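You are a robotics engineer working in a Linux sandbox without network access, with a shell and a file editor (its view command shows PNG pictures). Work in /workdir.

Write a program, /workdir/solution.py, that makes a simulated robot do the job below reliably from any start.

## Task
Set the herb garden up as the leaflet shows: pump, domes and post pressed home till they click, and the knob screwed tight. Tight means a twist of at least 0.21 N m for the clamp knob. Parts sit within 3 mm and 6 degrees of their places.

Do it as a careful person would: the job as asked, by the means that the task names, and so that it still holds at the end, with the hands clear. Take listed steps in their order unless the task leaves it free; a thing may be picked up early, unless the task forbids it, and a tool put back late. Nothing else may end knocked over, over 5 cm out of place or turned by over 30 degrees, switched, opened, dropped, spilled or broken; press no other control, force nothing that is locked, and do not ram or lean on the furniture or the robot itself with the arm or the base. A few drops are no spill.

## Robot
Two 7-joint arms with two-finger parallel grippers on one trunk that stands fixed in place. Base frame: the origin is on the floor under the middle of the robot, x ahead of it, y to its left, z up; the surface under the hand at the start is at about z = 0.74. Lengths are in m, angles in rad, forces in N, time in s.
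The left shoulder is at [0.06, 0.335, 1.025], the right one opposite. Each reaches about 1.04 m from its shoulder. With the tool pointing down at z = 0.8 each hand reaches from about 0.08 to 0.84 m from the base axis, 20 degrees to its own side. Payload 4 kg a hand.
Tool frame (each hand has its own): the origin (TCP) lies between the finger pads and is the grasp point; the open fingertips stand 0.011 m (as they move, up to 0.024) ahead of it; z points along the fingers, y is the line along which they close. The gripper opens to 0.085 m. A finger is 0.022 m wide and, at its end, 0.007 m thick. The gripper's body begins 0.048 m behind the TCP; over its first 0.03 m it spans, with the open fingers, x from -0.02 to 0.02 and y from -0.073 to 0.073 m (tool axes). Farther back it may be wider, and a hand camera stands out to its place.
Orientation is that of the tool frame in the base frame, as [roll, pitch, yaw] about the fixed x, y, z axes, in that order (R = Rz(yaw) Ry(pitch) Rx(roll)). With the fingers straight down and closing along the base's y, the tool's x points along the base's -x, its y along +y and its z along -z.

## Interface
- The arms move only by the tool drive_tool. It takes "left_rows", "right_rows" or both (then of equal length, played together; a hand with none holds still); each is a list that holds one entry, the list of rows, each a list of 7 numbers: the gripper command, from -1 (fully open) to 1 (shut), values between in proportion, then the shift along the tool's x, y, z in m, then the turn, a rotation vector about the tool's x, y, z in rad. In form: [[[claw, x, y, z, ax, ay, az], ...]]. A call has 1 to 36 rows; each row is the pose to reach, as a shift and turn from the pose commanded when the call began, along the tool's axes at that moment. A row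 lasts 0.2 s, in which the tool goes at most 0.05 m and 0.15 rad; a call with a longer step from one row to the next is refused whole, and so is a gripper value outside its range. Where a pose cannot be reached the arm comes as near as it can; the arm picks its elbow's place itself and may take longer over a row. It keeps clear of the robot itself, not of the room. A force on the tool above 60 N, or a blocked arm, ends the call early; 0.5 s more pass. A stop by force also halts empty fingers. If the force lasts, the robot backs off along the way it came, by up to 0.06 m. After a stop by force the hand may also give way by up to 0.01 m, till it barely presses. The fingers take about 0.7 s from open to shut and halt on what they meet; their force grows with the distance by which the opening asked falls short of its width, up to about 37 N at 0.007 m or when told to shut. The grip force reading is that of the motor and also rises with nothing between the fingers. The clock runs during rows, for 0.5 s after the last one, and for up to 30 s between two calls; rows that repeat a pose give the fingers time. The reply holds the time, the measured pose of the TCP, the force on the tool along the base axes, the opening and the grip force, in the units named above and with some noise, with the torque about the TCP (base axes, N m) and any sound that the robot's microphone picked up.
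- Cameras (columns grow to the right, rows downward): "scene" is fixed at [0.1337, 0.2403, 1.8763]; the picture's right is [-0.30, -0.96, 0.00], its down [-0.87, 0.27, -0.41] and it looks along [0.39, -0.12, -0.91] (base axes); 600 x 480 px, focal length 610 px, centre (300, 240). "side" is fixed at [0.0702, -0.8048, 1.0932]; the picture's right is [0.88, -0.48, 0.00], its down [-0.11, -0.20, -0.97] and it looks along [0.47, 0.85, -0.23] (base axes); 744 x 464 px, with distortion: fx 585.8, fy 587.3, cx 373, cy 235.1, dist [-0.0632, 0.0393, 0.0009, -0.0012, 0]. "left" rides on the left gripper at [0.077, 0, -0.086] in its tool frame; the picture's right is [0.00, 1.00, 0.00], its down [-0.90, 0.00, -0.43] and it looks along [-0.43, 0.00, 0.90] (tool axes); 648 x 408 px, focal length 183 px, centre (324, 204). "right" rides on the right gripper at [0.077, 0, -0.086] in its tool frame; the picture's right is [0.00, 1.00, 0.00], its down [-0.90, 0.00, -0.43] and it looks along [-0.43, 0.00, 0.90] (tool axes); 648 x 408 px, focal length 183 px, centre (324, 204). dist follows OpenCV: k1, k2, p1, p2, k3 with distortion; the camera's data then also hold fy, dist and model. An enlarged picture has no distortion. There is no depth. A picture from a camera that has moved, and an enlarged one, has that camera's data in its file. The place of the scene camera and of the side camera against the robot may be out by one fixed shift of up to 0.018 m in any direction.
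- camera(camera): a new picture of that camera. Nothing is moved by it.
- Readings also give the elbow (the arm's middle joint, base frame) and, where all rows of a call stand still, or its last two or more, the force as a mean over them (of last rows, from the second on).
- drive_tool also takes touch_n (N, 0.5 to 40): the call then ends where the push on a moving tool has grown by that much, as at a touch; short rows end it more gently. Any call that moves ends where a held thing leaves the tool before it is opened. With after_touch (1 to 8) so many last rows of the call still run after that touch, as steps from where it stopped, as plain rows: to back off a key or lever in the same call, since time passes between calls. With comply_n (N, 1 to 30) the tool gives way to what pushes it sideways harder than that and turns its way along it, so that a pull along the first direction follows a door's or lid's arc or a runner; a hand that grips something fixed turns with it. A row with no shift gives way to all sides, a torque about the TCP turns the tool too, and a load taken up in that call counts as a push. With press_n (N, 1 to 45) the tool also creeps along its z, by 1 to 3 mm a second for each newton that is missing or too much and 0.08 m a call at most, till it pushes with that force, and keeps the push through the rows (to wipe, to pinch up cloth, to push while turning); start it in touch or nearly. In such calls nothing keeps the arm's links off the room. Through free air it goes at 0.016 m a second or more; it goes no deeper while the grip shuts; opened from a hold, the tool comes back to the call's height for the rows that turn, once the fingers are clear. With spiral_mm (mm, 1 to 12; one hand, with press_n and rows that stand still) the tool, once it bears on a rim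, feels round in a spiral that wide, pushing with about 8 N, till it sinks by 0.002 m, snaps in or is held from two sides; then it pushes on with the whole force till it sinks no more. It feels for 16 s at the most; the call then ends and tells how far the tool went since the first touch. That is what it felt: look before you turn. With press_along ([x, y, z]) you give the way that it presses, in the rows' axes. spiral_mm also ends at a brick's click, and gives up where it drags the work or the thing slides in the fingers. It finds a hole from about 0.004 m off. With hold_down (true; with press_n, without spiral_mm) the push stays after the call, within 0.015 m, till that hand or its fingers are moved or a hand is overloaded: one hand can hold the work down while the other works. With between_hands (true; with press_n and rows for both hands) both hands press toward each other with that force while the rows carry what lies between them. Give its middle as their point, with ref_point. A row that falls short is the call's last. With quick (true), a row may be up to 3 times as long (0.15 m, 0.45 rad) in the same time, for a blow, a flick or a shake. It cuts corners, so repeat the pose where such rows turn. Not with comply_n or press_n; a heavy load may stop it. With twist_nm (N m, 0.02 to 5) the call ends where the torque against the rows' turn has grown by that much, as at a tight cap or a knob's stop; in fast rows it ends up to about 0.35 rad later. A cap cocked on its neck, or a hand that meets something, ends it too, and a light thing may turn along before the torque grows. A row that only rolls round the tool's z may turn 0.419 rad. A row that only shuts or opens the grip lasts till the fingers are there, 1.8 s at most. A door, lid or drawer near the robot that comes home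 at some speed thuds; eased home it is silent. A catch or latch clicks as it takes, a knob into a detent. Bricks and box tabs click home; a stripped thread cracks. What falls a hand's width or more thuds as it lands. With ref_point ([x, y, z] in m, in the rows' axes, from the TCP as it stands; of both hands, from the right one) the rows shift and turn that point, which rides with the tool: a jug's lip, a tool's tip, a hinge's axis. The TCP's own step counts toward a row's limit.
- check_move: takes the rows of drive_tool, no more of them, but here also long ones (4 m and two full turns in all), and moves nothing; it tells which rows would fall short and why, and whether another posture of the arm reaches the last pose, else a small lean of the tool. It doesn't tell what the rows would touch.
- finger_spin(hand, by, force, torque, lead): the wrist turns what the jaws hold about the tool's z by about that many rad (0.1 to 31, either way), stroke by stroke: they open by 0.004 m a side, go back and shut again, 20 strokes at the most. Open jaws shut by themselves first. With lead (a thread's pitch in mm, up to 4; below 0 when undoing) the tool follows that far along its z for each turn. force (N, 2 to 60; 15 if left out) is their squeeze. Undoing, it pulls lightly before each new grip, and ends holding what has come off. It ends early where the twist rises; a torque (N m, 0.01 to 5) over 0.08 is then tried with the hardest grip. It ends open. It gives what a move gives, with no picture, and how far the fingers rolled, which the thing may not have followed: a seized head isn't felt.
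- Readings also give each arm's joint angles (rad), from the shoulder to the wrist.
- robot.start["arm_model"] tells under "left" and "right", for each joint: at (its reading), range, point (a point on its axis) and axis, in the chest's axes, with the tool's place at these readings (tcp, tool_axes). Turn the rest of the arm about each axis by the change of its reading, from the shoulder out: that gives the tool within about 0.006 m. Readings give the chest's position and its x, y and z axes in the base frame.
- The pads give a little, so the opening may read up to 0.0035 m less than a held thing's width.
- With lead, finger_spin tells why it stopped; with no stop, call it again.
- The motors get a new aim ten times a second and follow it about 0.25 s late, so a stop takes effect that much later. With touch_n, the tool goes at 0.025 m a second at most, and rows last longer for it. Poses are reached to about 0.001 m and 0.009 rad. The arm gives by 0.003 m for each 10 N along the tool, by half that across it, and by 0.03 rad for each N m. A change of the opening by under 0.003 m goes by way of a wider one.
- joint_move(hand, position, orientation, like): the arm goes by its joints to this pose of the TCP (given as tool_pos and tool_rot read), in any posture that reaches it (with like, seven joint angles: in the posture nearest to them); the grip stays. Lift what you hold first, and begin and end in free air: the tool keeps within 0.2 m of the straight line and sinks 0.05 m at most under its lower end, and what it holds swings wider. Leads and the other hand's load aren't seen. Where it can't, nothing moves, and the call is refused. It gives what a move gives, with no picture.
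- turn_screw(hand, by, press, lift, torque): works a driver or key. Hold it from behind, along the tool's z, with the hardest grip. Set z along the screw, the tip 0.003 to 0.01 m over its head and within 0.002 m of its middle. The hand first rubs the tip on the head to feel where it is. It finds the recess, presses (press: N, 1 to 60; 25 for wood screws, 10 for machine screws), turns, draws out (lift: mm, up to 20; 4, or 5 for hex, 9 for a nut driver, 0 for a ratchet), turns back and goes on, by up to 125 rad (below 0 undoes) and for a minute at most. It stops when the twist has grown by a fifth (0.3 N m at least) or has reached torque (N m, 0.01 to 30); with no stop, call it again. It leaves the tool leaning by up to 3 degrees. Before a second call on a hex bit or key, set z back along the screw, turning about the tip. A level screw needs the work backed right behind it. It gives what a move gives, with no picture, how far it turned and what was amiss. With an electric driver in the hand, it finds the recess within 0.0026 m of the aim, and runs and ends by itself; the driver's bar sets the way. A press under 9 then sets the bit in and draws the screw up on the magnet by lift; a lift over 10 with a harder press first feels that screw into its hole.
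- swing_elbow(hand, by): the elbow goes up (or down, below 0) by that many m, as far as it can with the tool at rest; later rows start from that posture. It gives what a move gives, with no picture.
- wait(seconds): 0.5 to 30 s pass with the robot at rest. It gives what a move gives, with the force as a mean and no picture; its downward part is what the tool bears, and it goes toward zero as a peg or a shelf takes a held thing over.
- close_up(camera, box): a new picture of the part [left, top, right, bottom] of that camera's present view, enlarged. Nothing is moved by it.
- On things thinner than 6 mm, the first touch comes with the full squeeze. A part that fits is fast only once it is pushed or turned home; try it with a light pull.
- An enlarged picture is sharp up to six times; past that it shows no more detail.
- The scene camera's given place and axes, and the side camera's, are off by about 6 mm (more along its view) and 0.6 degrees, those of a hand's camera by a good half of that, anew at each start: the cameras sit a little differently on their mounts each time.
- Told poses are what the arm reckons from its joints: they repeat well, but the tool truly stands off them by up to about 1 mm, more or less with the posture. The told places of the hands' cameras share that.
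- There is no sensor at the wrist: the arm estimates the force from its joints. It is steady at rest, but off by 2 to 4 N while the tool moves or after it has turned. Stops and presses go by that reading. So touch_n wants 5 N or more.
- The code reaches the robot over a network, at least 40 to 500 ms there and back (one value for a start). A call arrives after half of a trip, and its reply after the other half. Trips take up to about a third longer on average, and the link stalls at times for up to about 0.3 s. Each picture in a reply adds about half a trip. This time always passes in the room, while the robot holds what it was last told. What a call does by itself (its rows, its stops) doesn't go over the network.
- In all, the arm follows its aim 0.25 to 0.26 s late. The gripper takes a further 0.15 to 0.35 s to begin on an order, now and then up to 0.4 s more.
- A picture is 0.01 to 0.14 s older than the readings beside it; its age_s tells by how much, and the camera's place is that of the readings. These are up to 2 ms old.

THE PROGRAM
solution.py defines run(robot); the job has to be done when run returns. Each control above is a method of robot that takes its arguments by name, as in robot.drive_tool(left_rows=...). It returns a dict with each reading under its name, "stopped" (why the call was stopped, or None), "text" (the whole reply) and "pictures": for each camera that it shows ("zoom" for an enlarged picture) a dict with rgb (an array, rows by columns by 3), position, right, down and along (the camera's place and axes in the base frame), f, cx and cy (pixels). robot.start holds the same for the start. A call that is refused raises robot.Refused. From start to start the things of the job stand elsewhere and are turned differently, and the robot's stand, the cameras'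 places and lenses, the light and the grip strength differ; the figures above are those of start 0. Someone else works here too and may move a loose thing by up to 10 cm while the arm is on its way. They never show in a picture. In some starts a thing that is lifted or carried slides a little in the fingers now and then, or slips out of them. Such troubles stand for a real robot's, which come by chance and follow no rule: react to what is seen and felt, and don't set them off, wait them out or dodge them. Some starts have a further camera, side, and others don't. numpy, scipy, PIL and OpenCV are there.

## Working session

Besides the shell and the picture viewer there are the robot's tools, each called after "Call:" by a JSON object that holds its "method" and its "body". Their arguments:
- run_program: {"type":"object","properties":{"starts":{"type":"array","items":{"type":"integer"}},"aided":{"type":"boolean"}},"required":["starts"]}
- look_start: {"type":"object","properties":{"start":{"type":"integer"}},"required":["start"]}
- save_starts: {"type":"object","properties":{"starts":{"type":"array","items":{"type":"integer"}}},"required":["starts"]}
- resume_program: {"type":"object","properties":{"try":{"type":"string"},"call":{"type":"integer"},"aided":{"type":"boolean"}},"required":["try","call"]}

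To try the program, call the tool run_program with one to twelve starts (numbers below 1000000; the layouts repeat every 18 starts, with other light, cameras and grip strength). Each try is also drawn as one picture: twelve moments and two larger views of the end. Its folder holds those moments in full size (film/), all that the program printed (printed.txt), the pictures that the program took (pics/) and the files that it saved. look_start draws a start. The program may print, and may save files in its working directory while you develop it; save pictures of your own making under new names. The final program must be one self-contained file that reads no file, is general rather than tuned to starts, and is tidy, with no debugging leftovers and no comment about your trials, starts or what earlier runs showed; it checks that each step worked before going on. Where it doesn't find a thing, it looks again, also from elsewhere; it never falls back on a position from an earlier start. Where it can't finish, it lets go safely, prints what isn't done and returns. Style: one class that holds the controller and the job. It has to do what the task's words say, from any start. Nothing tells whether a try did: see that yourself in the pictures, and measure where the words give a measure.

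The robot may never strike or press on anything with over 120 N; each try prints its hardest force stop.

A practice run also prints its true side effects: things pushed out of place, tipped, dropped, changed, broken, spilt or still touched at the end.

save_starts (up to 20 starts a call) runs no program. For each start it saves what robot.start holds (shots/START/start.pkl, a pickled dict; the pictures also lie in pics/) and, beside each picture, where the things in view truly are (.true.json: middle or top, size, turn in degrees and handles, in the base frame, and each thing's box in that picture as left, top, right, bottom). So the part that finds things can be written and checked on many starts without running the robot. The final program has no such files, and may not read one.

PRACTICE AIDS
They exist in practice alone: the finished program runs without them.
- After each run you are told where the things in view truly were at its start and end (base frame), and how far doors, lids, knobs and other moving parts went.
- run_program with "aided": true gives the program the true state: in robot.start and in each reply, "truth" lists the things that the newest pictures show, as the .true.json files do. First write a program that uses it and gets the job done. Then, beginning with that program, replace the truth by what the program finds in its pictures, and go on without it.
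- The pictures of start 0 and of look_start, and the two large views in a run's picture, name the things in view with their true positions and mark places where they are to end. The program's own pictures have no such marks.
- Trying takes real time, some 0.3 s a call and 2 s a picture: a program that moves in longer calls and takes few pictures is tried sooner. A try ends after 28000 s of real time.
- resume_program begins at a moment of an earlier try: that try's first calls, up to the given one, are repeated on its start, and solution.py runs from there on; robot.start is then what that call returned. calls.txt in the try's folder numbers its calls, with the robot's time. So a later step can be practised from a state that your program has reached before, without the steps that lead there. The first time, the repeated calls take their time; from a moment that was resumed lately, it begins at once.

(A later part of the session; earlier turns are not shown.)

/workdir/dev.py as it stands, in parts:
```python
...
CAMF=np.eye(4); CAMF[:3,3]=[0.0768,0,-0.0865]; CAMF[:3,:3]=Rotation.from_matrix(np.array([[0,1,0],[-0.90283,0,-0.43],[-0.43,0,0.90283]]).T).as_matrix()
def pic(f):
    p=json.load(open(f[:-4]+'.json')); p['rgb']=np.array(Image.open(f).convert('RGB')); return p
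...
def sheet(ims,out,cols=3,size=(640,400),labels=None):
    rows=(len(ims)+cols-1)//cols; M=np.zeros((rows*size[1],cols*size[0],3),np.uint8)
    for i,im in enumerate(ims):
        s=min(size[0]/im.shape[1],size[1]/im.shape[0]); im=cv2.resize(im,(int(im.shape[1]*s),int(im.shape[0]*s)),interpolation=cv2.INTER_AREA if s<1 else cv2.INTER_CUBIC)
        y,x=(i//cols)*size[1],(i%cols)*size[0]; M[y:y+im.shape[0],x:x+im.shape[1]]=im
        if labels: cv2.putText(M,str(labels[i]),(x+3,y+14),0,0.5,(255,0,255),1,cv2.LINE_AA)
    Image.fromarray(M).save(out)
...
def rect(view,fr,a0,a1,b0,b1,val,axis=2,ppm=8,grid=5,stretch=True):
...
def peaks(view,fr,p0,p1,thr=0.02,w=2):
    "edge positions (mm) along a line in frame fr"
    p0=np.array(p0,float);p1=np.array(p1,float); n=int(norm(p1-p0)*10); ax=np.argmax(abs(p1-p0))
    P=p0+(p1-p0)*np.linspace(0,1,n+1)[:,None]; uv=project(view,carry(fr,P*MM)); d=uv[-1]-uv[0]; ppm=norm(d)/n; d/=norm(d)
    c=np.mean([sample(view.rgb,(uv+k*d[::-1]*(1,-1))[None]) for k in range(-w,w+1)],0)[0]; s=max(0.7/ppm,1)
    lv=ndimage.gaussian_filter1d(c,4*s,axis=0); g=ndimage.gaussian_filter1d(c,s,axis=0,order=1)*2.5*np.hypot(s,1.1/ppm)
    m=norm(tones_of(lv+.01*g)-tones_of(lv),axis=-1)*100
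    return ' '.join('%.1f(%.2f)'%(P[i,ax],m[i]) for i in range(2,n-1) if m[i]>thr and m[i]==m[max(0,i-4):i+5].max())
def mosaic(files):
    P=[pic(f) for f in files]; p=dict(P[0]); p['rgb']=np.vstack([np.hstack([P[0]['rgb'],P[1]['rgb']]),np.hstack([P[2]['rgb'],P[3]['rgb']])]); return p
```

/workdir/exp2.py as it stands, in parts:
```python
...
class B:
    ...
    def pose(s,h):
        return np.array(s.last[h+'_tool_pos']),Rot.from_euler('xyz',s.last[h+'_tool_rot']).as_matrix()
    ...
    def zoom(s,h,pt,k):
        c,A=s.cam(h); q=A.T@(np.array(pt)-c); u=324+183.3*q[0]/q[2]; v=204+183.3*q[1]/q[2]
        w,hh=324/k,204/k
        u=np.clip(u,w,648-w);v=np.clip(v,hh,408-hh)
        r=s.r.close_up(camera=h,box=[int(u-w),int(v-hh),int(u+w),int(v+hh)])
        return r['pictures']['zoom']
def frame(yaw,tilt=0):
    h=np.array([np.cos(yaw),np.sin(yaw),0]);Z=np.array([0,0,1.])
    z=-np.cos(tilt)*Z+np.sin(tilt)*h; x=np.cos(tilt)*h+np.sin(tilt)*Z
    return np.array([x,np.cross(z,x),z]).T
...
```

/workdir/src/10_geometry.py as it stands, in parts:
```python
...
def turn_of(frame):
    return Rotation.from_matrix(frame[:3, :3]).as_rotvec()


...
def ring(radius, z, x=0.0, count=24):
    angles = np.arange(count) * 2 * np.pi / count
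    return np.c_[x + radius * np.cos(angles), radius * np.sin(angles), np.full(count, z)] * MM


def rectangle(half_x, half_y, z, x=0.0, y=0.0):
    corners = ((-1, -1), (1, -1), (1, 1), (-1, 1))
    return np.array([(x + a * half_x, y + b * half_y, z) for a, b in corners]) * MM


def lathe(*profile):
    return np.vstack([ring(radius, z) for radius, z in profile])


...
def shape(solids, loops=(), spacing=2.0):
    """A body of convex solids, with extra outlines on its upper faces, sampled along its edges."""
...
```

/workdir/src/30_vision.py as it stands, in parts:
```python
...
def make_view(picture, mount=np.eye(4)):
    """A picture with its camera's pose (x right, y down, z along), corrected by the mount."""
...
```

View /workdir/start0/pics/000_scene.png

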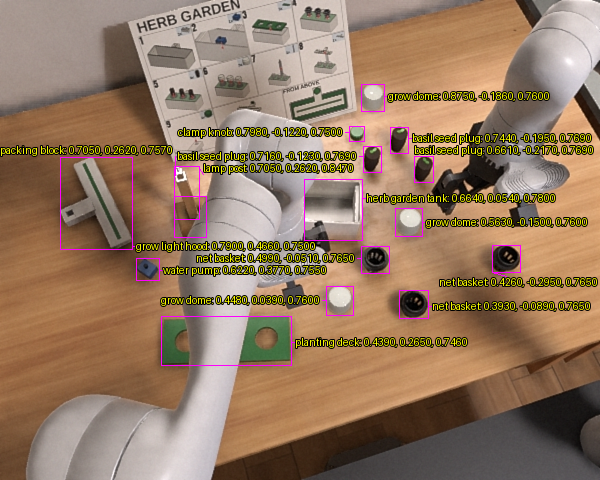

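```bash
cd /workdir && cat > /tmp/a.py <<'E'
exec(open('/workdir/dev.py').read())
ims=[]
for s in (0,3,7,9):
    F=sorted(glob.glob(f'runs/010_start{s}/pics/*zoom.png'))[4:]
    ims.append(mosaic(F)['rgb'])
sheet(ims,'v/a.png',2,(1000,800),[0,3,7,9])
E
python /tmp/a.py; cat runs/010_start11/log.txt | cut -c1-330; cat runs/010_start0/truth.json | tail -c 1200; python -c "
import pickle;d=pickle.load(open('/workdir/shots/11/start.pkl','rb'));print(d.keys());print(d['arm_model']);print(d['text'])"
```

```text
t1.7 l [0.4683 0.3362 1.0257] e [ 0.1 -0.1  0.1] [ 2. -0.  0.] F [0.0, -0.5, -1.2] M [0.04, -0.04, 0.0] w 0.0 12.3 []
t4.6 l [0.3964 0.3894 1.0609] e [ 36.4 -30.6 -19.1] [  1.  -3. 533.] F [-0.1, -0.6, -1.7] M [0.22, -0.37, 0.0] w 0.0852 0.0 ['left hand out of reach, approached as far as the arm can: row 9 (row 9: joint 6, 7 at its end (1 is at the shoulder); short by 0.015 m and 0.157 rad)']
e": [0.054, 0.054, 0.05], "yaw": 159.0, "tilt": 0, "foot_top_z": [0.74, 0.79]}, {"name": "basil seed plug", "centre": [0.744, -0.195, 0.769], "size": [0.033, 0.033, 0.058], "yaw": -84.0, "tilt": 0, "foot_top_z": [0.74, 0.798]}, {"name": "grow light hood", "centre": [0.79, 0.466, 0.75], "size": [0.22, 0.104, 0.02], "yaw": 12.0, "tilt": 0, "foot_top_z": [0.74, 0.76]}, {"name": "water pump", "centre": [0.622, 0.377, 0.755], "size": [0.032, 0.026, 0.03], "yaw": 40.0, "tilt": 0, "foot_top_z": [0.74, 0.77]}, {"name": "grow dome", "centre": [0.563, -0.15, 0.76], "size": [0.051, 0.051, 0.04], "yaw": 59.0, "tilt": 0, "foot_top_z": [0.74, 0.78]}, {"name": "grow dome", "centre": [0.448, 0.039, 0.76], "size": [0.051, 0.051, 0.04], "yaw": 65.0, "tilt": 0, "foot_top_z": [0.74, 0.78]}, {"name": "grow dome", "centre": [0.875, -0.186, 0.76], "size": [0.051, 0.051, 0.04], "yaw": 180.0, "tilt": 0,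 "foot_top_z": [0.74, 0.78]}, {"name": "lamp post", "centre": [0.705, 0.262, 0.847], "size": [0.02, 0.02, 0.203], "yaw": -91.0, "tilt": 0, "foot_top_z": [0.746, 0.949]}, {"name": "clamp knob", "centre": [0.798, -0.122, 0.75], "size": [0.031, 0.031, 0.02], "yaw": -91.0, "tilt": 0, "foot_top_z": [0.74, 0.76]}]dict_keys(['stopped', 'text', 'time', 'left_tool_pos', 'left_tool_rot', 'left_contact_force', 'left_wrist_torque', 'left_grip_width', 'left_grip_force', 'left_joint angles', 'left_elbow', 'right_tool_pos', 'right_tool_rot', 'right_contact_force', 'right_wrist_torque', 'right_grip_width', 'right_grip_force', 'right_joint angles', 'right_elbow', 'chest position', 'chest axes', 'pictures', 'arm_model'])
{'left': {'at': [2.20627, -0.66096, 1.6263, 1.64724, 0.66514, 1.47794, 2.50594], 'range': [[-3.05433, 3.05433], [-2.19911, 2.19911], [-3.05433, 3.05433], [0.03491, 2.53073], [-3.05433, 3.05433], [-2.04204, 2.04204], [-3.05433, 3.05433]], 'point': [[0.06, 0.33, -0.1284], [0.0643, 0.3268, 0.0], [0.1461, 0.427, 0.1661], [0.2201, 0.5267, 0.3361], [0.384, 0.3987, 0.3203], [0.4685, 0.3357, 0.3103], [0.4684, 0.336, 0.1429]], 'axis': [[0.0, 0.0, -1.0], [0.8048, -0.5935, 0.0], [0.3644, 0.4941, 0.7894], [0.4231, 0.6673, -0.6129], [0.7993, -0.5935, -0.0942], [0.5963, 0.8028, 0.002], [0.0, 0.0024, -1.0]], 'slides': [False, False, False, False, False, False, False], 'tcp': [0.4684, 0.3363, 0.0008], 'tool_axes': [[-1.0, 0.0032, 0.0], [0.0032, 1.0, 0.0024], [0.0, 0.0024, -1.0]]}, 'right': {'at': [0.20822, 0.36233, -0.46234, 1.36031, 0.15935, 1.4556, 2.47907], 'range': [[-3.05433, 3.05433], [-2.19911, 2.19911], [-3.05433, 3.05433], [0.03491, 2.53073], [-3.05433, 3.05433], [-2.04204, 2.04204], [-3.05433, 3.05433]], 'point': [[0.06, -0.33, -0.1284], [0.0611, -0.3353, 0.0], [0.1354, -0.3261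, 0.1967], [0.2046, -0.3056, 0.3944], [0.364, -0.1732, 0.3715], [0.4469, -0.1083, 0.3593], [0.4467, -0.1081, 0.1919]], 'axis': [[0.0, 0.0, 1.0], [-0.2067, 0.9784, 0.0], [-0.3469, -0.0733, -0.935], [-0.5931, 0.7895, 0.1581], [-0.7831, -0.6112, 0.1149], [-0.6153, 0.7883, 0.0004], [0.0002, -0.0004, 1.0]], 'slides': [False, False, False, False, False, False, False], 'tcp': [0.4467, -0.1081, 0.0498], 'tool_axes': [[-1.0, -0.0002, 0.0002], [-0.0002, 1.0, 0.0004], [-0.0002, 0.0004, -1.0]]}}
time: 0.0
left_tool_pos: [0.4682, 0.3363, 1.0256]
left_tool_rot: [3.14, 0.0, 3.138]
left_contact_force: [0.0, 0.0, 0.0]
left_wrist_torque: [0.0, 0.0, 0.0]
left_grip_width: 0.0852
left_grip_force: 0.0
left_joint angles: [2.206, -0.661, 1.627, 1.648, 0.665, 1.478, 2.506]
left_elbow: [0.22, 0.5272, 1.361]
right_tool_pos: [0.4468, -0.108, 1.0746]
right_tool_rot: [3.141, 0.0, 3.141]
right_contact_force: [0.0, 0.0, 0.0]
right_wrist_torque: [0.0, 0.0, 0.0]
right_grip_width: 0.0852
right_grip_force: 0.1
right_joint angles: [0.208, 0.363, -0.463, 1.36, 0.159, 1.456, 2.478]
right_elbow: [0.2049, -0.3059, 1.419]
chest position: [0.0001, 0.0001, 1.0247]
chest axes: [[1.0, 0.0, 0.0], [0.0, 1.0, 0.0], [0.0, 0.0, 1.0]]
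```

View /workdir/v/a.png

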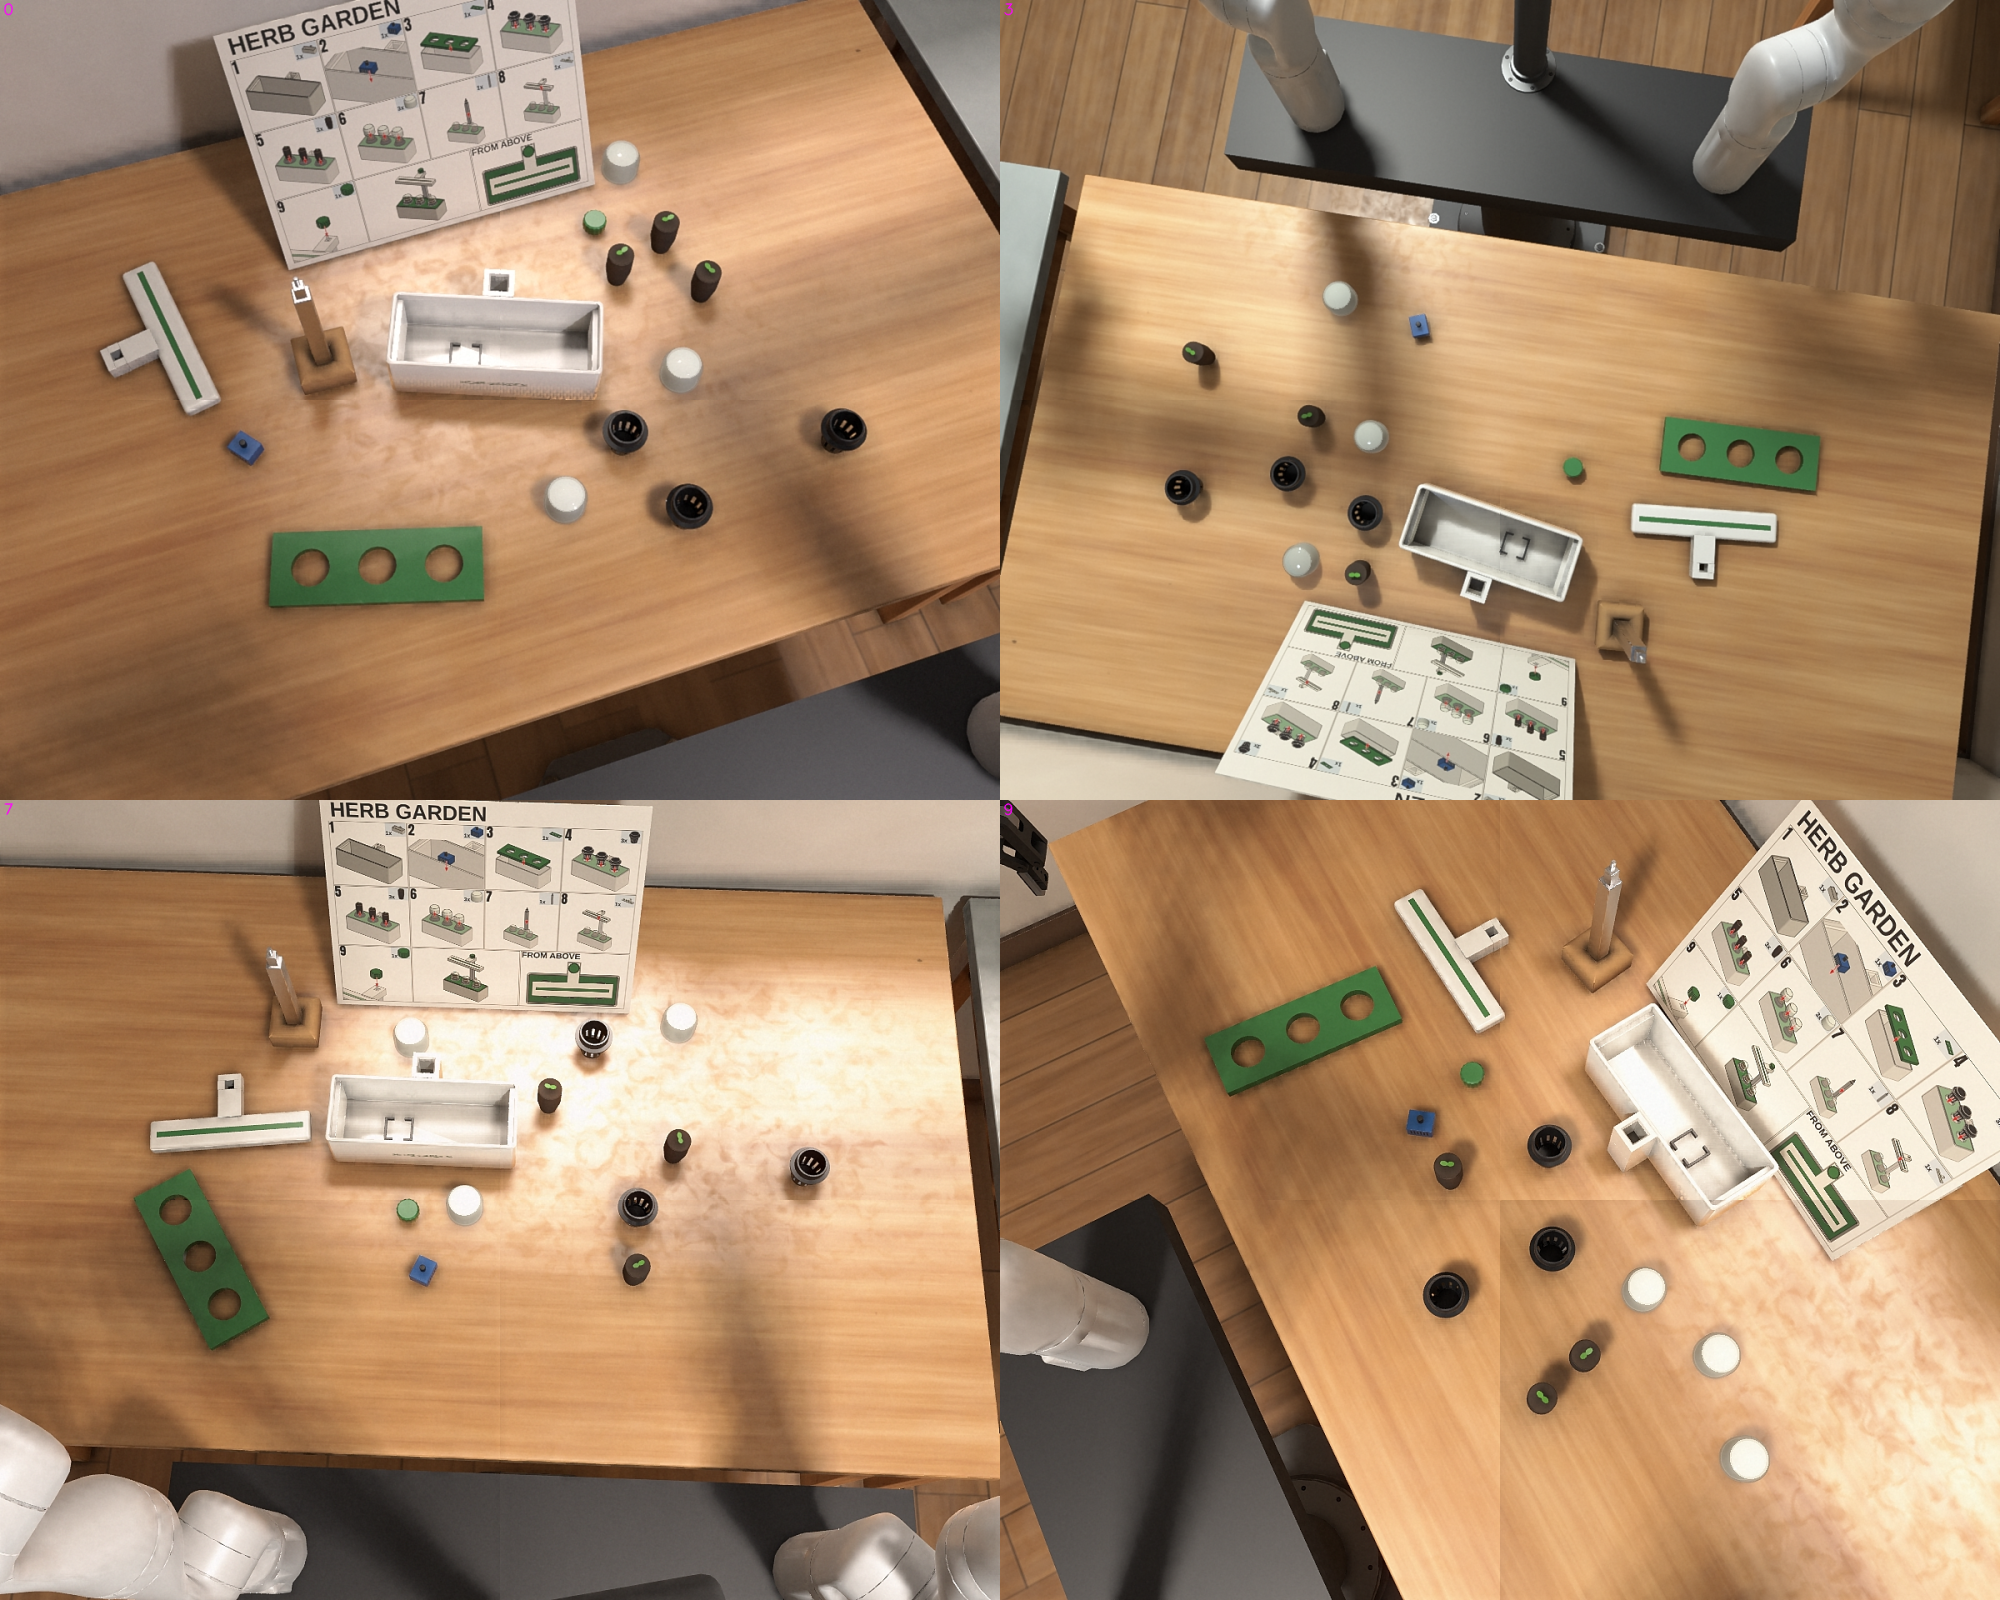

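```bash
cd /workdir && tail -5 runs/010_start11/printed.txt | cut -c1-400; cat > /tmp/a.py <<'E'
exec(open('/workdir/dev.py').read())
import pickle
d=pickle.load(open('shots/7/start.pkl','rb'))
m=np.load('v/mount7.npy')
ims=[]
for f in ['runs/005_start7/pics/000_left.png','runs/005_start7/pics/032_left.png']:
    p=pic(f); v0=make_view(p); tool=v0.frame@inv(CAMF); v=make_view(p,m)
    fr=tool@pose(turn=(0,0,0))
    ims.append(rect(v,fr,-90,90,-70,35,13,axis=0,ppm=5,grid=10,stretch=0.5))
sheet(ims,'v/a.png',2,(900,525))
E
python /tmp/a.py; ls runs/008_start7/film runs/009_start7/pics
```

```text
           ~~~~~~~~~~~~^^
Refused: row 1 steps farther than a row can; nothing moved
runs/008_start7/film:
00_229s.png
01_242s.png
02_258s.png
03_292s.png
04_310s.png
05_328s.png
06_334s.png
07_353s.png
08_374s.png
09_468s.png
10_528s.png
11_528s.png

runs/009_start7/pics:
293_left.json
293_left.png
294_scene.json
294_scene.png
297_left.json
297_left.png
299_left.json
299_left.png
302_zoom.json
302_zoom.png
306_left.json
306_left.png
312_left.json
312_left.png
317_left.json
317_left.png
322_left.json
322_left.png
327_left.json
327_left.png
333_left.json
333_left.png
```

View /workdir/v/a.png

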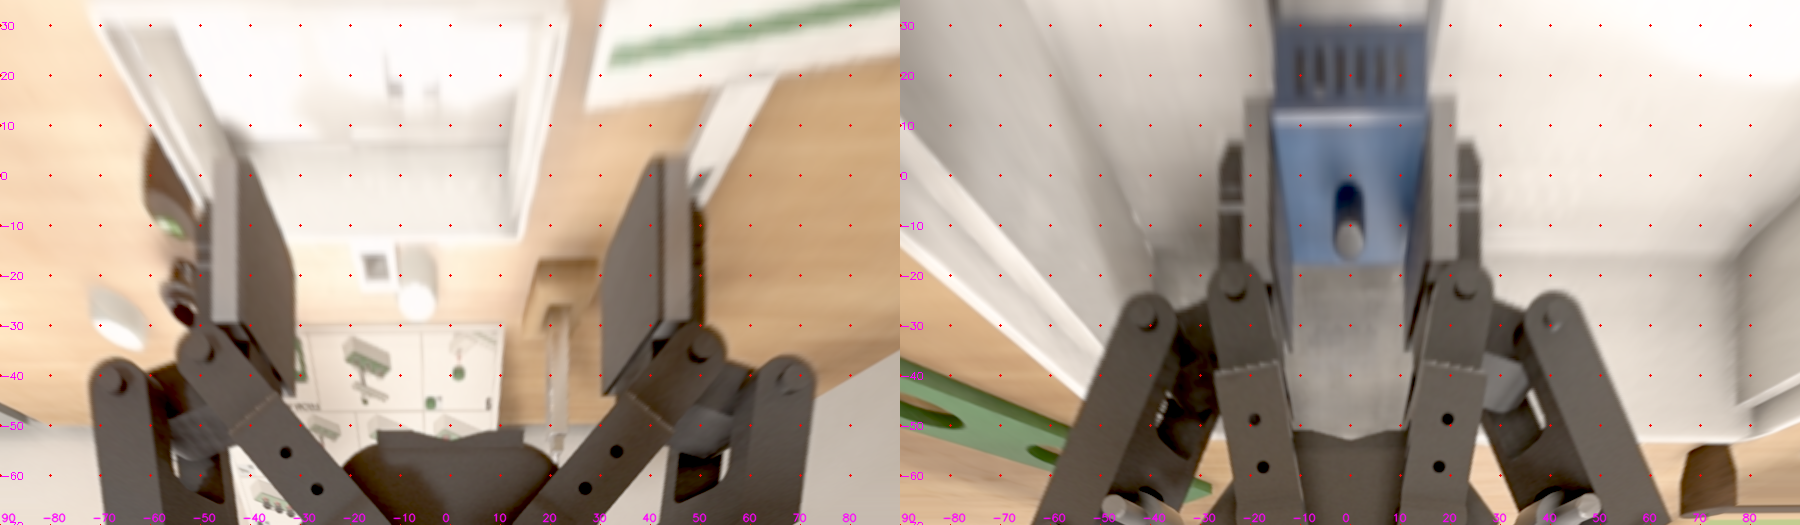

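```bash
cd /workdir && cat > src/20_parts.py <<'E'


# ---------------------------------------------------------------- the kit and the gripper (sizes in mm)

def rounded_outline(half_x, half_y, radius, z):
    corners = rectangle(half_x - radius, half_y - radius, 0)
    points = (corners[:, None] + ring(radius, z, count=16)).reshape(-1, 3)
    return points[ConvexHull(points[:, :2]).vertices]


TANK = shape([box(121, 2.35, 0, 80, y=y, fillet=2) for y in (-45.15, 45.15)]
             + [box(2.35, 43.5, 0, 80, x=x, fillet=2) for x in (-122.65, 122.65)]
             + [box(121, 43.5, 0, 8), box(18.3, 18.3, 0, 80, y=66.8)],
             [rectangle(12.5, 12.5, 80, y=66.8), rectangle(19.5, 16.5, 14, x=-37.5)], spacing=3)
PUMP = shape([box(16, 13, 0, 20, fillet=1.5), lathe((4, 20), (4, 30))], spacing=1)
DECK = shape([box(119, 42, 0, 12)], [ring(21.3, 12, x) for x in (-76, 0, 76)], spacing=3)
BASKET = shape([lathe((15.8, 0), (21, 29), (21, 35)), lathe((27, 35), (27, 38)),
                lathe((21.2, 38), (21.2, 48), (20, 50))], [ring(18, 50)])
PLUG = shape([lathe((12, 0), (16.5, 26), (16.5, 56), (14.5, 58))])
DOME = shape([lathe((25.3, 0), (25.3, 28), (21.3, 37), (20, 40))])
POST = shape([box(10, 10, 0, 170), box(6, 6, 170, 189), lathe((2.6, 189), (2.6, 203))])
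BLOCK = shape([box(33, 33, 0, 34, fillet=4)])
HOOD = shape([box(110, 22, 0, 20, fillet=4), box(16, 30, 0, 20, y=52)],
             [rectangle(98.5, 3.8, 20), rectangle(6.5, 6.5, 20, y=67)], spacing=3)
KNOB = shape([lathe((13, 0), (15.3, 4), (15.3, 18), (13, 20))], spacing=1.5)
E
cat tools/calib_deck.py; ls runs/003_start4/pics | grep png | tr '\n' ' '; grep -n "TRUE" runs/005_start7/log.txt | head -50 | cut -c1-120; cat runs/003_start4/solution.py | tail -25
```

```text
import sys; sys.path.insert(0,'/workdir')
from dev import *
def calib(files,D0,deck,verbose=True):
    P=[pic(f) for f in files]; M=np.eye(4); D=D0.copy()
    for it in range(4):
        A=[];b=[];W=[]
        for p in P:
            v=make_view(p,M)
            F,sc=fit([v],deck,D,np.array([.01,.01,.01,.02,.02,.03])*(1 if it==0 else .3))
            if it==3 and verbose: E=inv(D)@F; print('  ',(E[:3,3]*1000).round(2),np.degrees(turn_of(E)).round(2),round(sc,2))
            pts,_=visible_edges(v,deck,F); A.append((p,pts[::4],project(v,carry(F,pts[::4])),make_view(p)))
        from scipy.optimize import least_squares
        def res(x):
            r=[]
            for p,pts,uv,v0 in A:
                fr=v0.frame@pose(x[:3],x[3:6]); v=Record(frame=fr,eye=fr[:3,3],f=v0.f,centre=v0.centre)
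                r.append((project(v,carry(D0@pose(x[6:9],(0,0,x[9])),pts))-uv).ravel())
            return np.concatenate(r)
        s=least_squares(res,np.zeros(10),loss='soft_l1',x_scale=1e-3); x=s.x
        M=pose(x[:3],x[3:6]); D=D0@pose(x[6:9],(0,0,x[9]))
    print('mount',(x[:3]*1000).round(2),np.degrees(x[3:6]).round(2),'deck',(x[6:9]*1000).round(2),np.degrees(x[9]).round(2),'rms',np.sqrt(np.mean(s.fun**2)).round(2))
    return M,D
if __name__=='__main__':
  deck=shape([box(119,42,0,12)],[ring(21.3,12,x) for x in(-76,0,76)],3)
  for s,D0,n in [(4,upright([.494,.424,.74],np.radians(83)),8),(7,upright([.428,.459,.74],np.radians(33)),7),(8,upright([.408,.422,.74],np.radians(-83)),7)]:
    fs=sorted(glob.glob(f'runs/004_start{s}/pics/*zoom.png'))[2:2+n]
    M,D=calib(fs,D0,deck); np.save(f'v/mount{s}.npy',M)
    if s==4: sheet([draw(make_view(pic(f),M),[(deck,D)],crop=True) for f in fs[:4]],'v/a.png',2,(800,500))
000_left.png 000_right.png 000_scene.png 000_side.png 005_zoom.png 006_zoom.png 008_zoom.png 009_zoom.png 014_zoom.png 018_zoom.png 019_zoom.png 022_zoom.png 026_zoom.png 030_zoom.png 036_zoom.png 039_zoom.png 042_zoom.png 044_zoom.png 048_zoom.png 050_zoom.png 052_zoom.png 053_zoom.png 054_zoom.png 055_zoom.png 057_zoom.png 058_zoom.png 059_zoom.png 060_zoom.png 20:   TRUE water pump [0.618, 0.209, 0.784] -90.0 0 [0.769, 0.799]
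23:   TRUE water pump [0.619, 0.209, 0.764] -90.0 0 [0.749, 0.78]
28:   TRUE water pump [0.619, 0.208, 0.763] -90.0 0 [0.748, 0.778]
31:   TRUE water pump [0.619, 0.208, 0.763] -90.0 0 [0.748, 0.778]
43:   TRUE planting deck [0.618, 0.173, 0.831] 90.0 1 [0.822, 0.839]
46:   TRUE planting deck [0.618, 0.173, 0.824] 90.0 1 [0.817, 0.832]
49:   TRUE planting deck [0.618, 0.172, 0.82] 90.0 3 [0.808, 0.832]
62:   TRUE net basket [0.758, -0.057, 0.765] 88.0 0 [0.74, 0.79]
63:   TRUE net basket [0.576, -0.347, 0.765] -176.0 0 [0.74, 0.79]
64:   TRUE net basket [0.618, 0.096, 0.854] 79.0 5 [0.826, 0.882]
67:   TRUE net basket [0.758, -0.057, 0.765] 88.0 0 [0.74, 0.79]
68:   TRUE net basket [0.576, -0.347, 0.765] -176.0 0 [0.74, 0.79]
69:   TRUE net basket [0.618, 0.096, 0.812] 79.0 2 [0.786, 0.839]
72:   TRUE net basket [0.758, -0.057, 0.765] 88.0 0 [0.74, 0.79]
73:   TRUE net basket [0.576, -0.347, 0.765] -176.0 0 [0.74, 0.79]
74:   TRUE net basket [0.617, 0.096, 0.809] 79.0 0 [0.784, 0.834]
86:   TRUE basil seed plug [0.424, -0.115, 0.769] -60.0 0 [0.74, 0.798]
87:   TRUE basil seed plug [0.666, 0.003, 0.769] 78.0 0 [0.74, 0.798]
88:   TRUE basil seed plug [0.618, 0.096, 0.871] -158.0 0 [0.842, 0.9]
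91:   TRUE basil seed plug [0.424, -0.115, 0.769] -60.0 0 [0.74, 0.798]
92:   TRUE basil seed plug [0.666, 0.003, 0.769] 78.0 0 [0.74, 0.798]
93:   TRUE basil seed plug [0.619, 0.096, 0.817] -158.0 0 [0.788, 0.846]
96:   TRUE basil seed plug [0.424, -0.115, 0.769] -60.0 0 [0.74, 0.798]
97:   TRUE basil seed plug [0.666, 0.003, 0.769] 78.0 0 [0.74, 0.798]
98:   TRUE basil seed plug [0.618, 0.096, 0.817] -158.0 0 [0.788, 0.846]
110:   TRUE grow dome [0.758, 0.2, 0.76] 117.0 0 [0.74, 0.78]
111:   TRUE grow dome [0.511, 0.112, 0.76] 49.0 0 [0.74, 0.78]
112:   TRUE grow dome [0.745, -0.211, 0.76] -75.0 0 [0.74, 0.78]
115:   TRUE grow dome [0.758, 0.2, 0.76] 117.0 0 [0.74, 0.78]
116:   TRUE grow dome [0.511, 0.112, 0.76] 49.0 0 [0.74, 0.78]
117:   TRUE grow dome [0.745, -0.211, 0.76] -75.0 0 [0.74, 0.78]
122:   TRUE grow dome [0.758, 0.2, 0.76] 117.0 0 [0.74, 0.78]
123:   TRUE grow dome [0.511, 0.112, 0.76] 49.0 0 [0.74, 0.78]
124:   TRUE grow dome [0.745, -0.211, 0.76] -75.0 0 [0.74, 0.78]
127:   TRUE grow dome [0.758, 0.2, 0.76] 117.0 0 [0.74, 0.78]
128:   TRUE grow dome [0.511, 0.112, 0.76] 49.0 0 [0.74, 0.78]
129:   TRUE grow dome [0.745, -0.211, 0.76] -75.0 0 [0.74, 0.78]
136:   TRUE lamp post [0.777, 0.366, 0.907] -90.0 0 [0.806, 1.009]
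137:   TRUE packing block [0.776, 0.365, 0.757] -90.0 0 [0.74, 0.774]
143:   TRUE lamp post [0.686, 0.172, 0.939] -90.0 1 [0.837, 1.04]
146:   TRUE lamp post [0.686, 0.171, 0.888] -90.0 1 [0.786, 0.99]
151:   TRUE lamp post [0.689, 0.17, 0.887] -90.0 1 [0.785, 0.989]
    b.move('right',[0.35,-0.45,1.08],verbose=True)
    h='left'
    b.move(h,[0.5,0.2,1.08])
    t=C('tank')
    b.move(h,[t[0]+0.06,t[1],0.98]); b.zoom(h,t,3.5); b.zoom(h,t+[-0.02,0.03,-0.03],6)
    b.move(h,[t[0]-0.03,t[1],0.87]); b.zoom(h,t,2); b.zoom(h,t+[0.05,0,0.04],6)
    b.move(h,[t[0]-0.03,t[1],1.05])
    p=C('post')
    b.move(h,[p[0]-0.0,p[1],1.05]);b.move(h,[p[0]+0.03,p[1],1.0]); b.zoom(h,p+[0,0,0.08],5)
    p=C('hood')
    b.move(h,[p[0]+0.05,p[1],1.0]); b.move(h,[p[0]+0.05,p[1],0.88]); b.zoom(h,p,2.5); b.zoom(h,p+[0.035,-0.01,0],6)
    b.move(h,[p[0]-0.1,p[1],0.9]);
    p=C('deck'); b.move(h,[p[0]+0.02,p[1],0.88]); b.zoom(h,p,2.5)
    for n in ['knob','pump']:
        p=C(n); b.move(h,[p[0]-0.0,p[1],0.88]);b.move(h,[p[0]-0.0,p[1],0.81]); b.zoom(h,p,6);b.move(h,[p[0]-0.0,p[1],0.88])
    b.move(h,[0.4,0.4,1.05])
    h='right'
    for n in ['dome','basket','plug']:
        p=min([np.array(t['centre']) for t in T[n]],key=lambda c:np.linalg.norm(c[:2]-[0.5,-0.15])); b.move(h,[p[0]-0.0,p[1],0.9]);b.move(h,[p[0]-0.0,p[1],0.83]); b.zoom(h,p,5);b.move(h,[p[0]+0.075,p[1],0.85]);b.zoom(h,p,5)
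    b.move(h,[0.35,-0.45,1.08])
    S=robot.start['pictures']['side']
    for n,dz in [('post',0.07),('post',-0.07),('tank',0),('basket',0),('dome',0),('plug',0),('knob',0),('pump',0)]:
        q=np.array([S['right'],S['down'],S['along']])@(C(n)+[0,0,dz]-S['position']); u=S['cx']+S['f']*q[0]/q[2]; v=S['cy']+S['f']*q[1]/q[2]
        try: robot.close_up(camera='side',box=[int(u-62),int(v-39),int(u+62),int(v+39)])
        except Exception as e: print(e)
```

```bash
cd /workdir && cat > /tmp/a.py <<'E'
exec(open('/workdir/dev.py').read())
ims=[]
for s in (4,7,8):
    F=sorted(glob.glob(f'runs/010_start{s}/pics/*zoom.png'))[:2]
    m=np.load(f'v/mount{s}.npy')
    for k,f in enumerate(F):
        p=pic(f); tool=make_view(p).frame@inv(CAMF); v=make_view(p,m)
        if s!=8: ims.append((255*(v.rgb/255)**.6).astype(np.uint8))
        for sg in (1,-1):
            if k==0:
                print(s,'open y',peaks(v,tool,(11,sg*39,-3),(11,sg*53,-3),w=8),'| z',peaks(v,tool,(11,sg*47,-30),(11,sg*47,12),w=4))
                print('   inner x',peaks(v,tool,(-15,sg*42.6,-10),(14,sg*42.6,-10),w=8),'| z',peaks(v,tool,(0,sg*42.6,-32),(0,sg*42.6,14),w=8))
            else: print(s,'shut y',peaks(v,tool,(11,sg*-.2,12),(11,sg*9,12),w=8),'| z',peaks(v,tool,(11,sg*3.2,-17),(11,sg*3.2,24),w=8))
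sheet(ims,'v/a.png',2,(800,500))
E
python /tmp/a.py
```

```text
4 open y 43.0(0.10) 44.6(0.15) 46.6(0.03) 50.3(0.15) 51.4(0.09) 52.8(0.06) | z -29.0(0.23) -26.5(0.11) -18.8(0.02) -17.9(0.02) -0.4(0.02) 0.8(0.02) 2.3(0.02) 4.6(0.02) 7.6(0.24) 10.9(0.22)
   inner x -11.8(0.08) -9.6(0.11) -8.1(0.13) 4.3(0.02) 5.2(0.02) 11.1(0.06) 13.3(0.06) | z -31.2(0.08) -29.9(0.04) -28.8(0.08) -27.4(0.10) -26.2(0.08) -18.0(0.02) -17.2(0.02) 6.9(0.09) 8.2(0.08) 11.1(0.06) 11.7(0.06) 13.3(0.05)
4 open y -39.5(0.03) -41.9(0.04) -43.7(0.23) -48.3(0.10) -50.0(0.18) -51.3(0.19) | z -29.1(0.39) -27.2(0.66) -23.2(0.02) 6.9(0.22) 9.5(0.03)
   inner x -14.6(0.41) -11.1(0.38) -9.7(0.38) -8.5(0.30) 12.2(0.14) 13.6(0.10) | z -31.6(0.06) -30.1(0.04) -29.4(0.04) -28.3(0.03) -26.6(0.08) -22.6(0.02) -21.9(0.02) -11.9(0.02) -4.3(0.02) -0.9(0.02) 7.3(0.15) 9.6(0.09) 10.3(0.09) 11.9(0.07) 12.6(0.07)
4 shut y 0.7(0.63) 6.0(0.21) 8.8(0.15) | z -15.5(0.29) -13.5(0.09) 20.4(0.29)
4 shut y -0.6(0.42) -5.6(0.19) -8.2(0.02) | z -16.5(0.05) -15.4(0.12) -13.6(0.78) 20.3(0.29) 23.3(0.03)
7 open y 42.2(0.08) 44.3(0.12) 46.4(0.03) 48.5(0.08) 49.9(0.08) 51.0(0.13) 52.8(0.33) | z -29.2(0.19) -26.9(0.24) -24.3(0.02) -22.5(0.02) -20.8(0.02) -18.8(0.02) -16.6(0.02) -12.6(0.02) -4.5(0.02) -3.3(0.02) -1.5(0.02) 7.1(0.20) 10.5(0.03)
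   inner x -13.8(0.04) -11.2(0.11) -9.7(0.11) -8.9(0.12) -6.1(0.03) 10.5(0.06) 13.4(0.10) | z -31.6(0.03) -29.7(0.05) -29.0(0.04) -27.9(0.12) 7.9(0.10) 9.7(0.09) 10.9(0.09)
7 open y -43.6(0.20) -48.2(0.11) -49.4(0.21) -51.3(0.36) -52.5(0.61) | z -29.4(0.37) -27.6(0.53) -21.7(0.02) 6.1(0.06) 7.7(0.06) 11.2(0.09)
   inner x -14.3(0.10) -13.2(0.09) -12.4(0.09) -11.5(0.12) -10.3(0.21) -8.5(0.19) -2.4(0.02) -0.2(0.02) 11.9(0.15) 13.5(0.12) | z -30.2(0.08) -27.2(0.11) -26.3(0.10) -21.6(0.02) -14.9(0.02) 7.4(0.17) 8.7(0.13) 10.5(0.11) 11.9(0.08) 12.5(0.08)
7 shut y 0.6(0.60) 5.6(0.31) 6.3(0.03) | z -15.8(0.28) -13.9(0.11) -7.0(0.02) 20.0(0.47) 22.0(0.12)
7 shut y -1.0(0.52) -5.6(0.37) | z -16.8(0.02) -15.9(0.10) -14.0(0.78) -6.4(0.02) 19.6(0.15) 20.2(0.21) 21.8(0.51)
8 open y 40.7(0.03) 42.1(0.09) 42.6(0.09) 44.2(0.17) 46.1(0.02) 46.9(0.03) 47.4(0.04) 49.0(0.17) 50.0(0.16) 51.0(0.15) 52.1(0.12) | z -29.6(0.05) -28.3(0.21) -26.2(0.09) -24.6(0.02) -22.8(0.04) -21.3(0.05) -20.2(0.02) -18.4(0.06) -17.7(0.04) -15.8(0.03) -15.0(0.05) -13.6(0.02) -11.7(0.03) -10.8(0.03) -9.8(0.03) -8.7(0.03) -6.8(0.03) -3.7(0.02) -2.0(0.04) -0.8(0.02) 0.0(0.03) 1.6(0.04) 2.9(0.03) 3.8(0.03) 5.1(0.03) 7.6(0.25) 9.1(0.16) 10.5(0.22)
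   inner x -14.6(0.03) -13.2(0.08) -11.0(0.11) -9.3(0.11) -8.0(0.11) -5.5(0.04) -3.5(0.03) -2.3(0.02) -0.8(0.03) 1.7(0.02) 3.0(0.03) 3.5(0.03) 5.2(0.03) 7.1(0.02) 8.8(0.04) 9.9(0.07) 11.1(0.05) 12.5(0.08) 13.5(0.09) | z -30.4(0.05) -29.4(0.09) -27.6(0.07) -26.6(0.09) -23.7(0.03) -22.9(0.02) -21.0(0.04) -19.8(0.04) -17.1(0.03) -16.5(0.03) -15.5(0.03) -14.7(0.03) -13.9(0.03) -13.1(0.03) -12.2(0.03) -10.0(0.03) -8.9(0.03) -7.2(0.02) -5.7(0.02) -4.7(0.03) -3.7(0.03) -1.3(0.02) -0.7(0.02) 1.2(0.03) 2.5(0.02) 3.6(0.02) 4.4(0.02) 8.7(0.08) 10.0(0.08) 11.9(0.08) 13.2(0.07)
8 open y -39.5(0.02) -40.2(0.03) -41.3(0.05) -42.2(0.05) -43.6(0.21) -49.6(0.17) -51.1(0.07) -52.7(0.17) | z -28.5(0.30) -27.5(0.24) -26.5(0.43) -24.7(0.03) -23.8(0.02) -23.2(0.03) -22.4(0.03) -21.3(0.05) -17.9(0.05) -17.3(0.05) -15.7(0.03) -15.1(0.02) -12.9(0.02) -11.4(0.03) -10.6(0.03) -8.7(0.03) -6.6(0.02) -3.5(0.02) -2.9(0.03) -2.2(0.04) -1.2(0.02) 0.3(0.03) 3.0(0.02) 3.8(0.02) 8.0(0.13) 9.9(0.04)
   inner x -14.4(0.64) -11.7(0.56) -10.6(0.42) -8.2(0.19) -6.1(0.03) -4.8(0.04) -3.8(0.04) -2.9(0.03) -1.7(0.03) -0.9(0.04) 0.5(0.02) 1.7(0.03) 2.3(0.03) 3.0(0.03) 4.0(0.03) 5.3(0.03) 6.3(0.05) 7.8(0.05) 8.7(0.02) 9.7(0.05) 11.7(0.17) 12.9(0.15) | z -31.8(0.03) -30.7(0.05) -30.0(0.05) -28.5(0.11) -27.8(0.06) -27.1(0.06) -26.4(0.07) -25.5(0.09) -23.6(0.03) -22.3(0.05) -21.3(0.03) -18.8(0.04) -17.9(0.04) -17.0(0.03) -14.0(0.04) -13.3(0.03) -12.4(0.03) -11.8(0.03) -10.9(0.04) -10.2(0.03) -8.9(0.02) -8.2(0.02) -7.4(0.02) -6.2(0.03) -5.0(0.02) -3.7(0.03) -2.5(0.03) -1.8(0.04) -0.3(0.03) 1.1(0.05) 2.8(0.03) 3.9(0.02) 5.0(0.02) 5.7(0.03) 7.5(0.16) 8.7(0.14) 9.4(0.13) 10.8(0.11) 12.8(0.08) 13.5(0.08)
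8 shut y 0.7(0.63) 4.1(0.02) 5.8(0.41) 7.4(0.03) 8.1(0.02) 8.7(0.04) | z -16.6(0.04) -15.0(0.25) -13.0(0.07) -11.5(0.02) -10.7(0.03) -8.7(0.03) -7.7(0.02) -4.3(0.02) -2.9(0.02) -0.3(0.03) 1.6(0.02) 4.2(0.02) 5.4(0.02) 9.0(0.03) 13.0(0.02) 20.4(0.11) 21.1(0.20) 22.2(0.04) 23.6(0.04)
8 shut y -0.9(0.60) -5.8(0.11) -6.5(0.02) -8.2(0.03) -8.7(0.03) | z -16.4(0.06) -14.7(0.16) -13.9(0.26) -13.1(0.58) -11.4(0.02) -9.3(0.02) -8.6(0.03) -6.4(0.03) -4.5(0.03) -0.2(0.03) 0.5(0.03) 1.1(0.03) 1.7(0.03) 3.0(0.03) 5.7(0.03) 19.1(0.02) 20.9(0.53)
```

View /workdir/v/a.png

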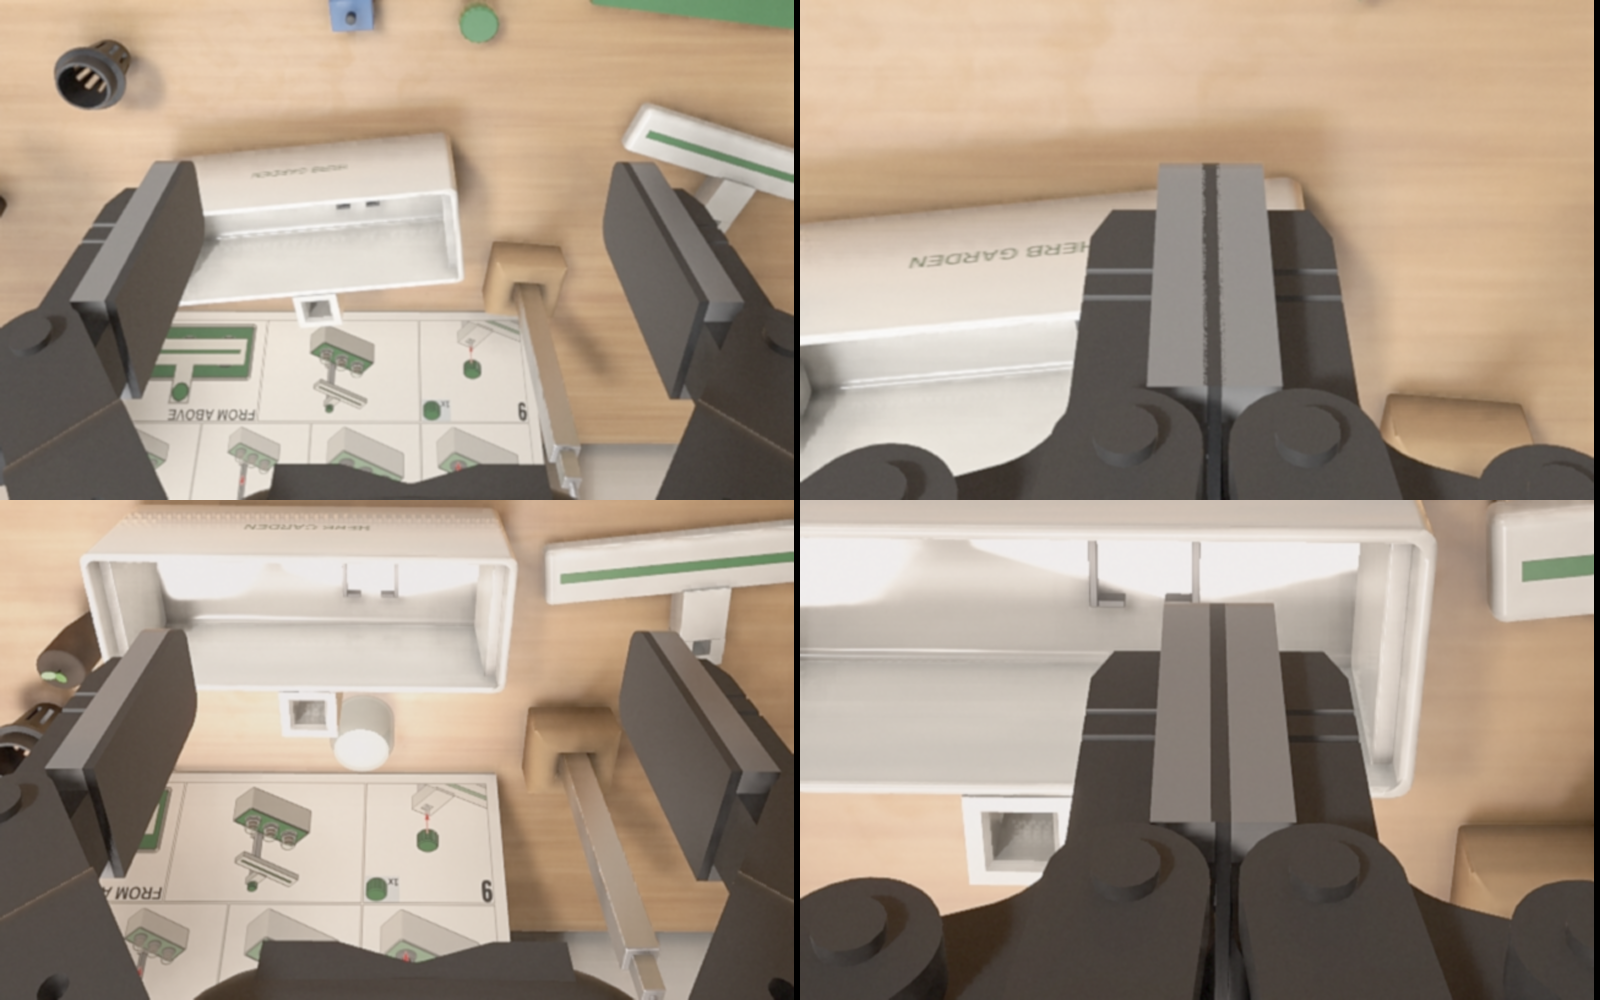

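```bash
cd /workdir && cat > /tmp/a.py <<'E'
exec(open('/workdir/dev.py').read())
ims=[]
for s in (4,7,8):
    f=sorted(glob.glob(f'runs/010_start{s}/pics/*zoom.png'))[1]
    m=np.load(f'v/mount{s}.npy')
    p=pic(f); tool=make_view(p).frame@inv(CAMF); v=make_view(p,m)
    for sg in (1,-1):
        print(s,'y',peaks(v,tool,(7.5,sg*9,-5),(7.5,sg*16,-5),.08,w=8),'|',peaks(v,tool,(7.5,sg*9,5),(7.5,sg*16,5),.08,w=3),'| z',peaks(v,tool,(7.5,sg*8.5,-6),(7.5,sg*8.5,19),.1,w=5))
    ims.append(rect(v,tool,-25,25,-22,28,7.5,axis=0,ppm=10,grid=5,stretch=0.5))
sheet(ims,'v/a.png',3,(500,500))
import pickle
for s in (0,5):
  d=pickle.load(open(f'shots/{s}/start.pkl','rb'))
  for h in ('left','right'):
    T=pose(d[h+'_tool_pos'],Rotation.from_euler('xyz',d[h+'_tool_rot']).as_rotvec()); C=inv(T)@make_view(d['pictures'][h]).frame; print(C[:3,3],turn_of(C)); 
print({k:v for k,v in d['pictures']['left'].items() if k!='rgb'})
E
python /tmp/a.py
```

```text
4 y 12.8(0.73) | 9.2(0.09) 12.8(0.60) | z 1.7(0.12) 2.6(0.14) 6.7(0.10) 16.8(1.03)
4 y -12.4(0.97) | -12.4(1.08) | z 1.8(0.46) 2.5(0.57) 5.9(0.44) 6.6(0.59) 16.7(0.78)
7 y 12.5(0.97) 15.0(0.12) | 12.5(0.71) 14.4(0.28) | z 1.0(0.14) 2.1(0.12) 5.2(0.14) 6.1(0.11) 16.3(0.78)
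7 y -12.5(1.05) | -12.5(1.07) | z 1.3(0.42) 2.0(0.52) 6.1(0.68) 16.2(0.90)
8 y 12.6(0.56) | 10.9(0.09) 12.6(0.45) | z 2.0(0.17) 3.0(0.19) 6.1(0.14) 7.1(0.12) 17.2(0.71)
8 y -12.5(0.91) | -12.5(1.16) | z 2.3(0.30) 3.1(0.34) 6.4(0.27) 7.1(0.44) 17.1(0.85)
[ 0.0768  0.     -0.0865] [-0.3485 -0.3489  1.5423]
[ 0.0765  0.0002 -0.0865] [-0.3485 -0.3491  1.5423]
[ 0.0767  0.0001 -0.0864] [-0.3519 -0.3485  1.5427]
[ 0.0763  0.0002 -0.0866] [-0.3512 -0.3486  1.5419]
{'position': array([0.3947, 0.2703, 1.1932]), 'right': array([-0.0005,  1.    ,  0.0018]), 'down': array([ 0.9019, -0.0003,  0.4318]), 'along': array([ 0.4318,  0.0018, -0.9019]), 'f': 183.3, 'cx': 324.0, 'cy': 204.0, 'age_s': 0.015}
```

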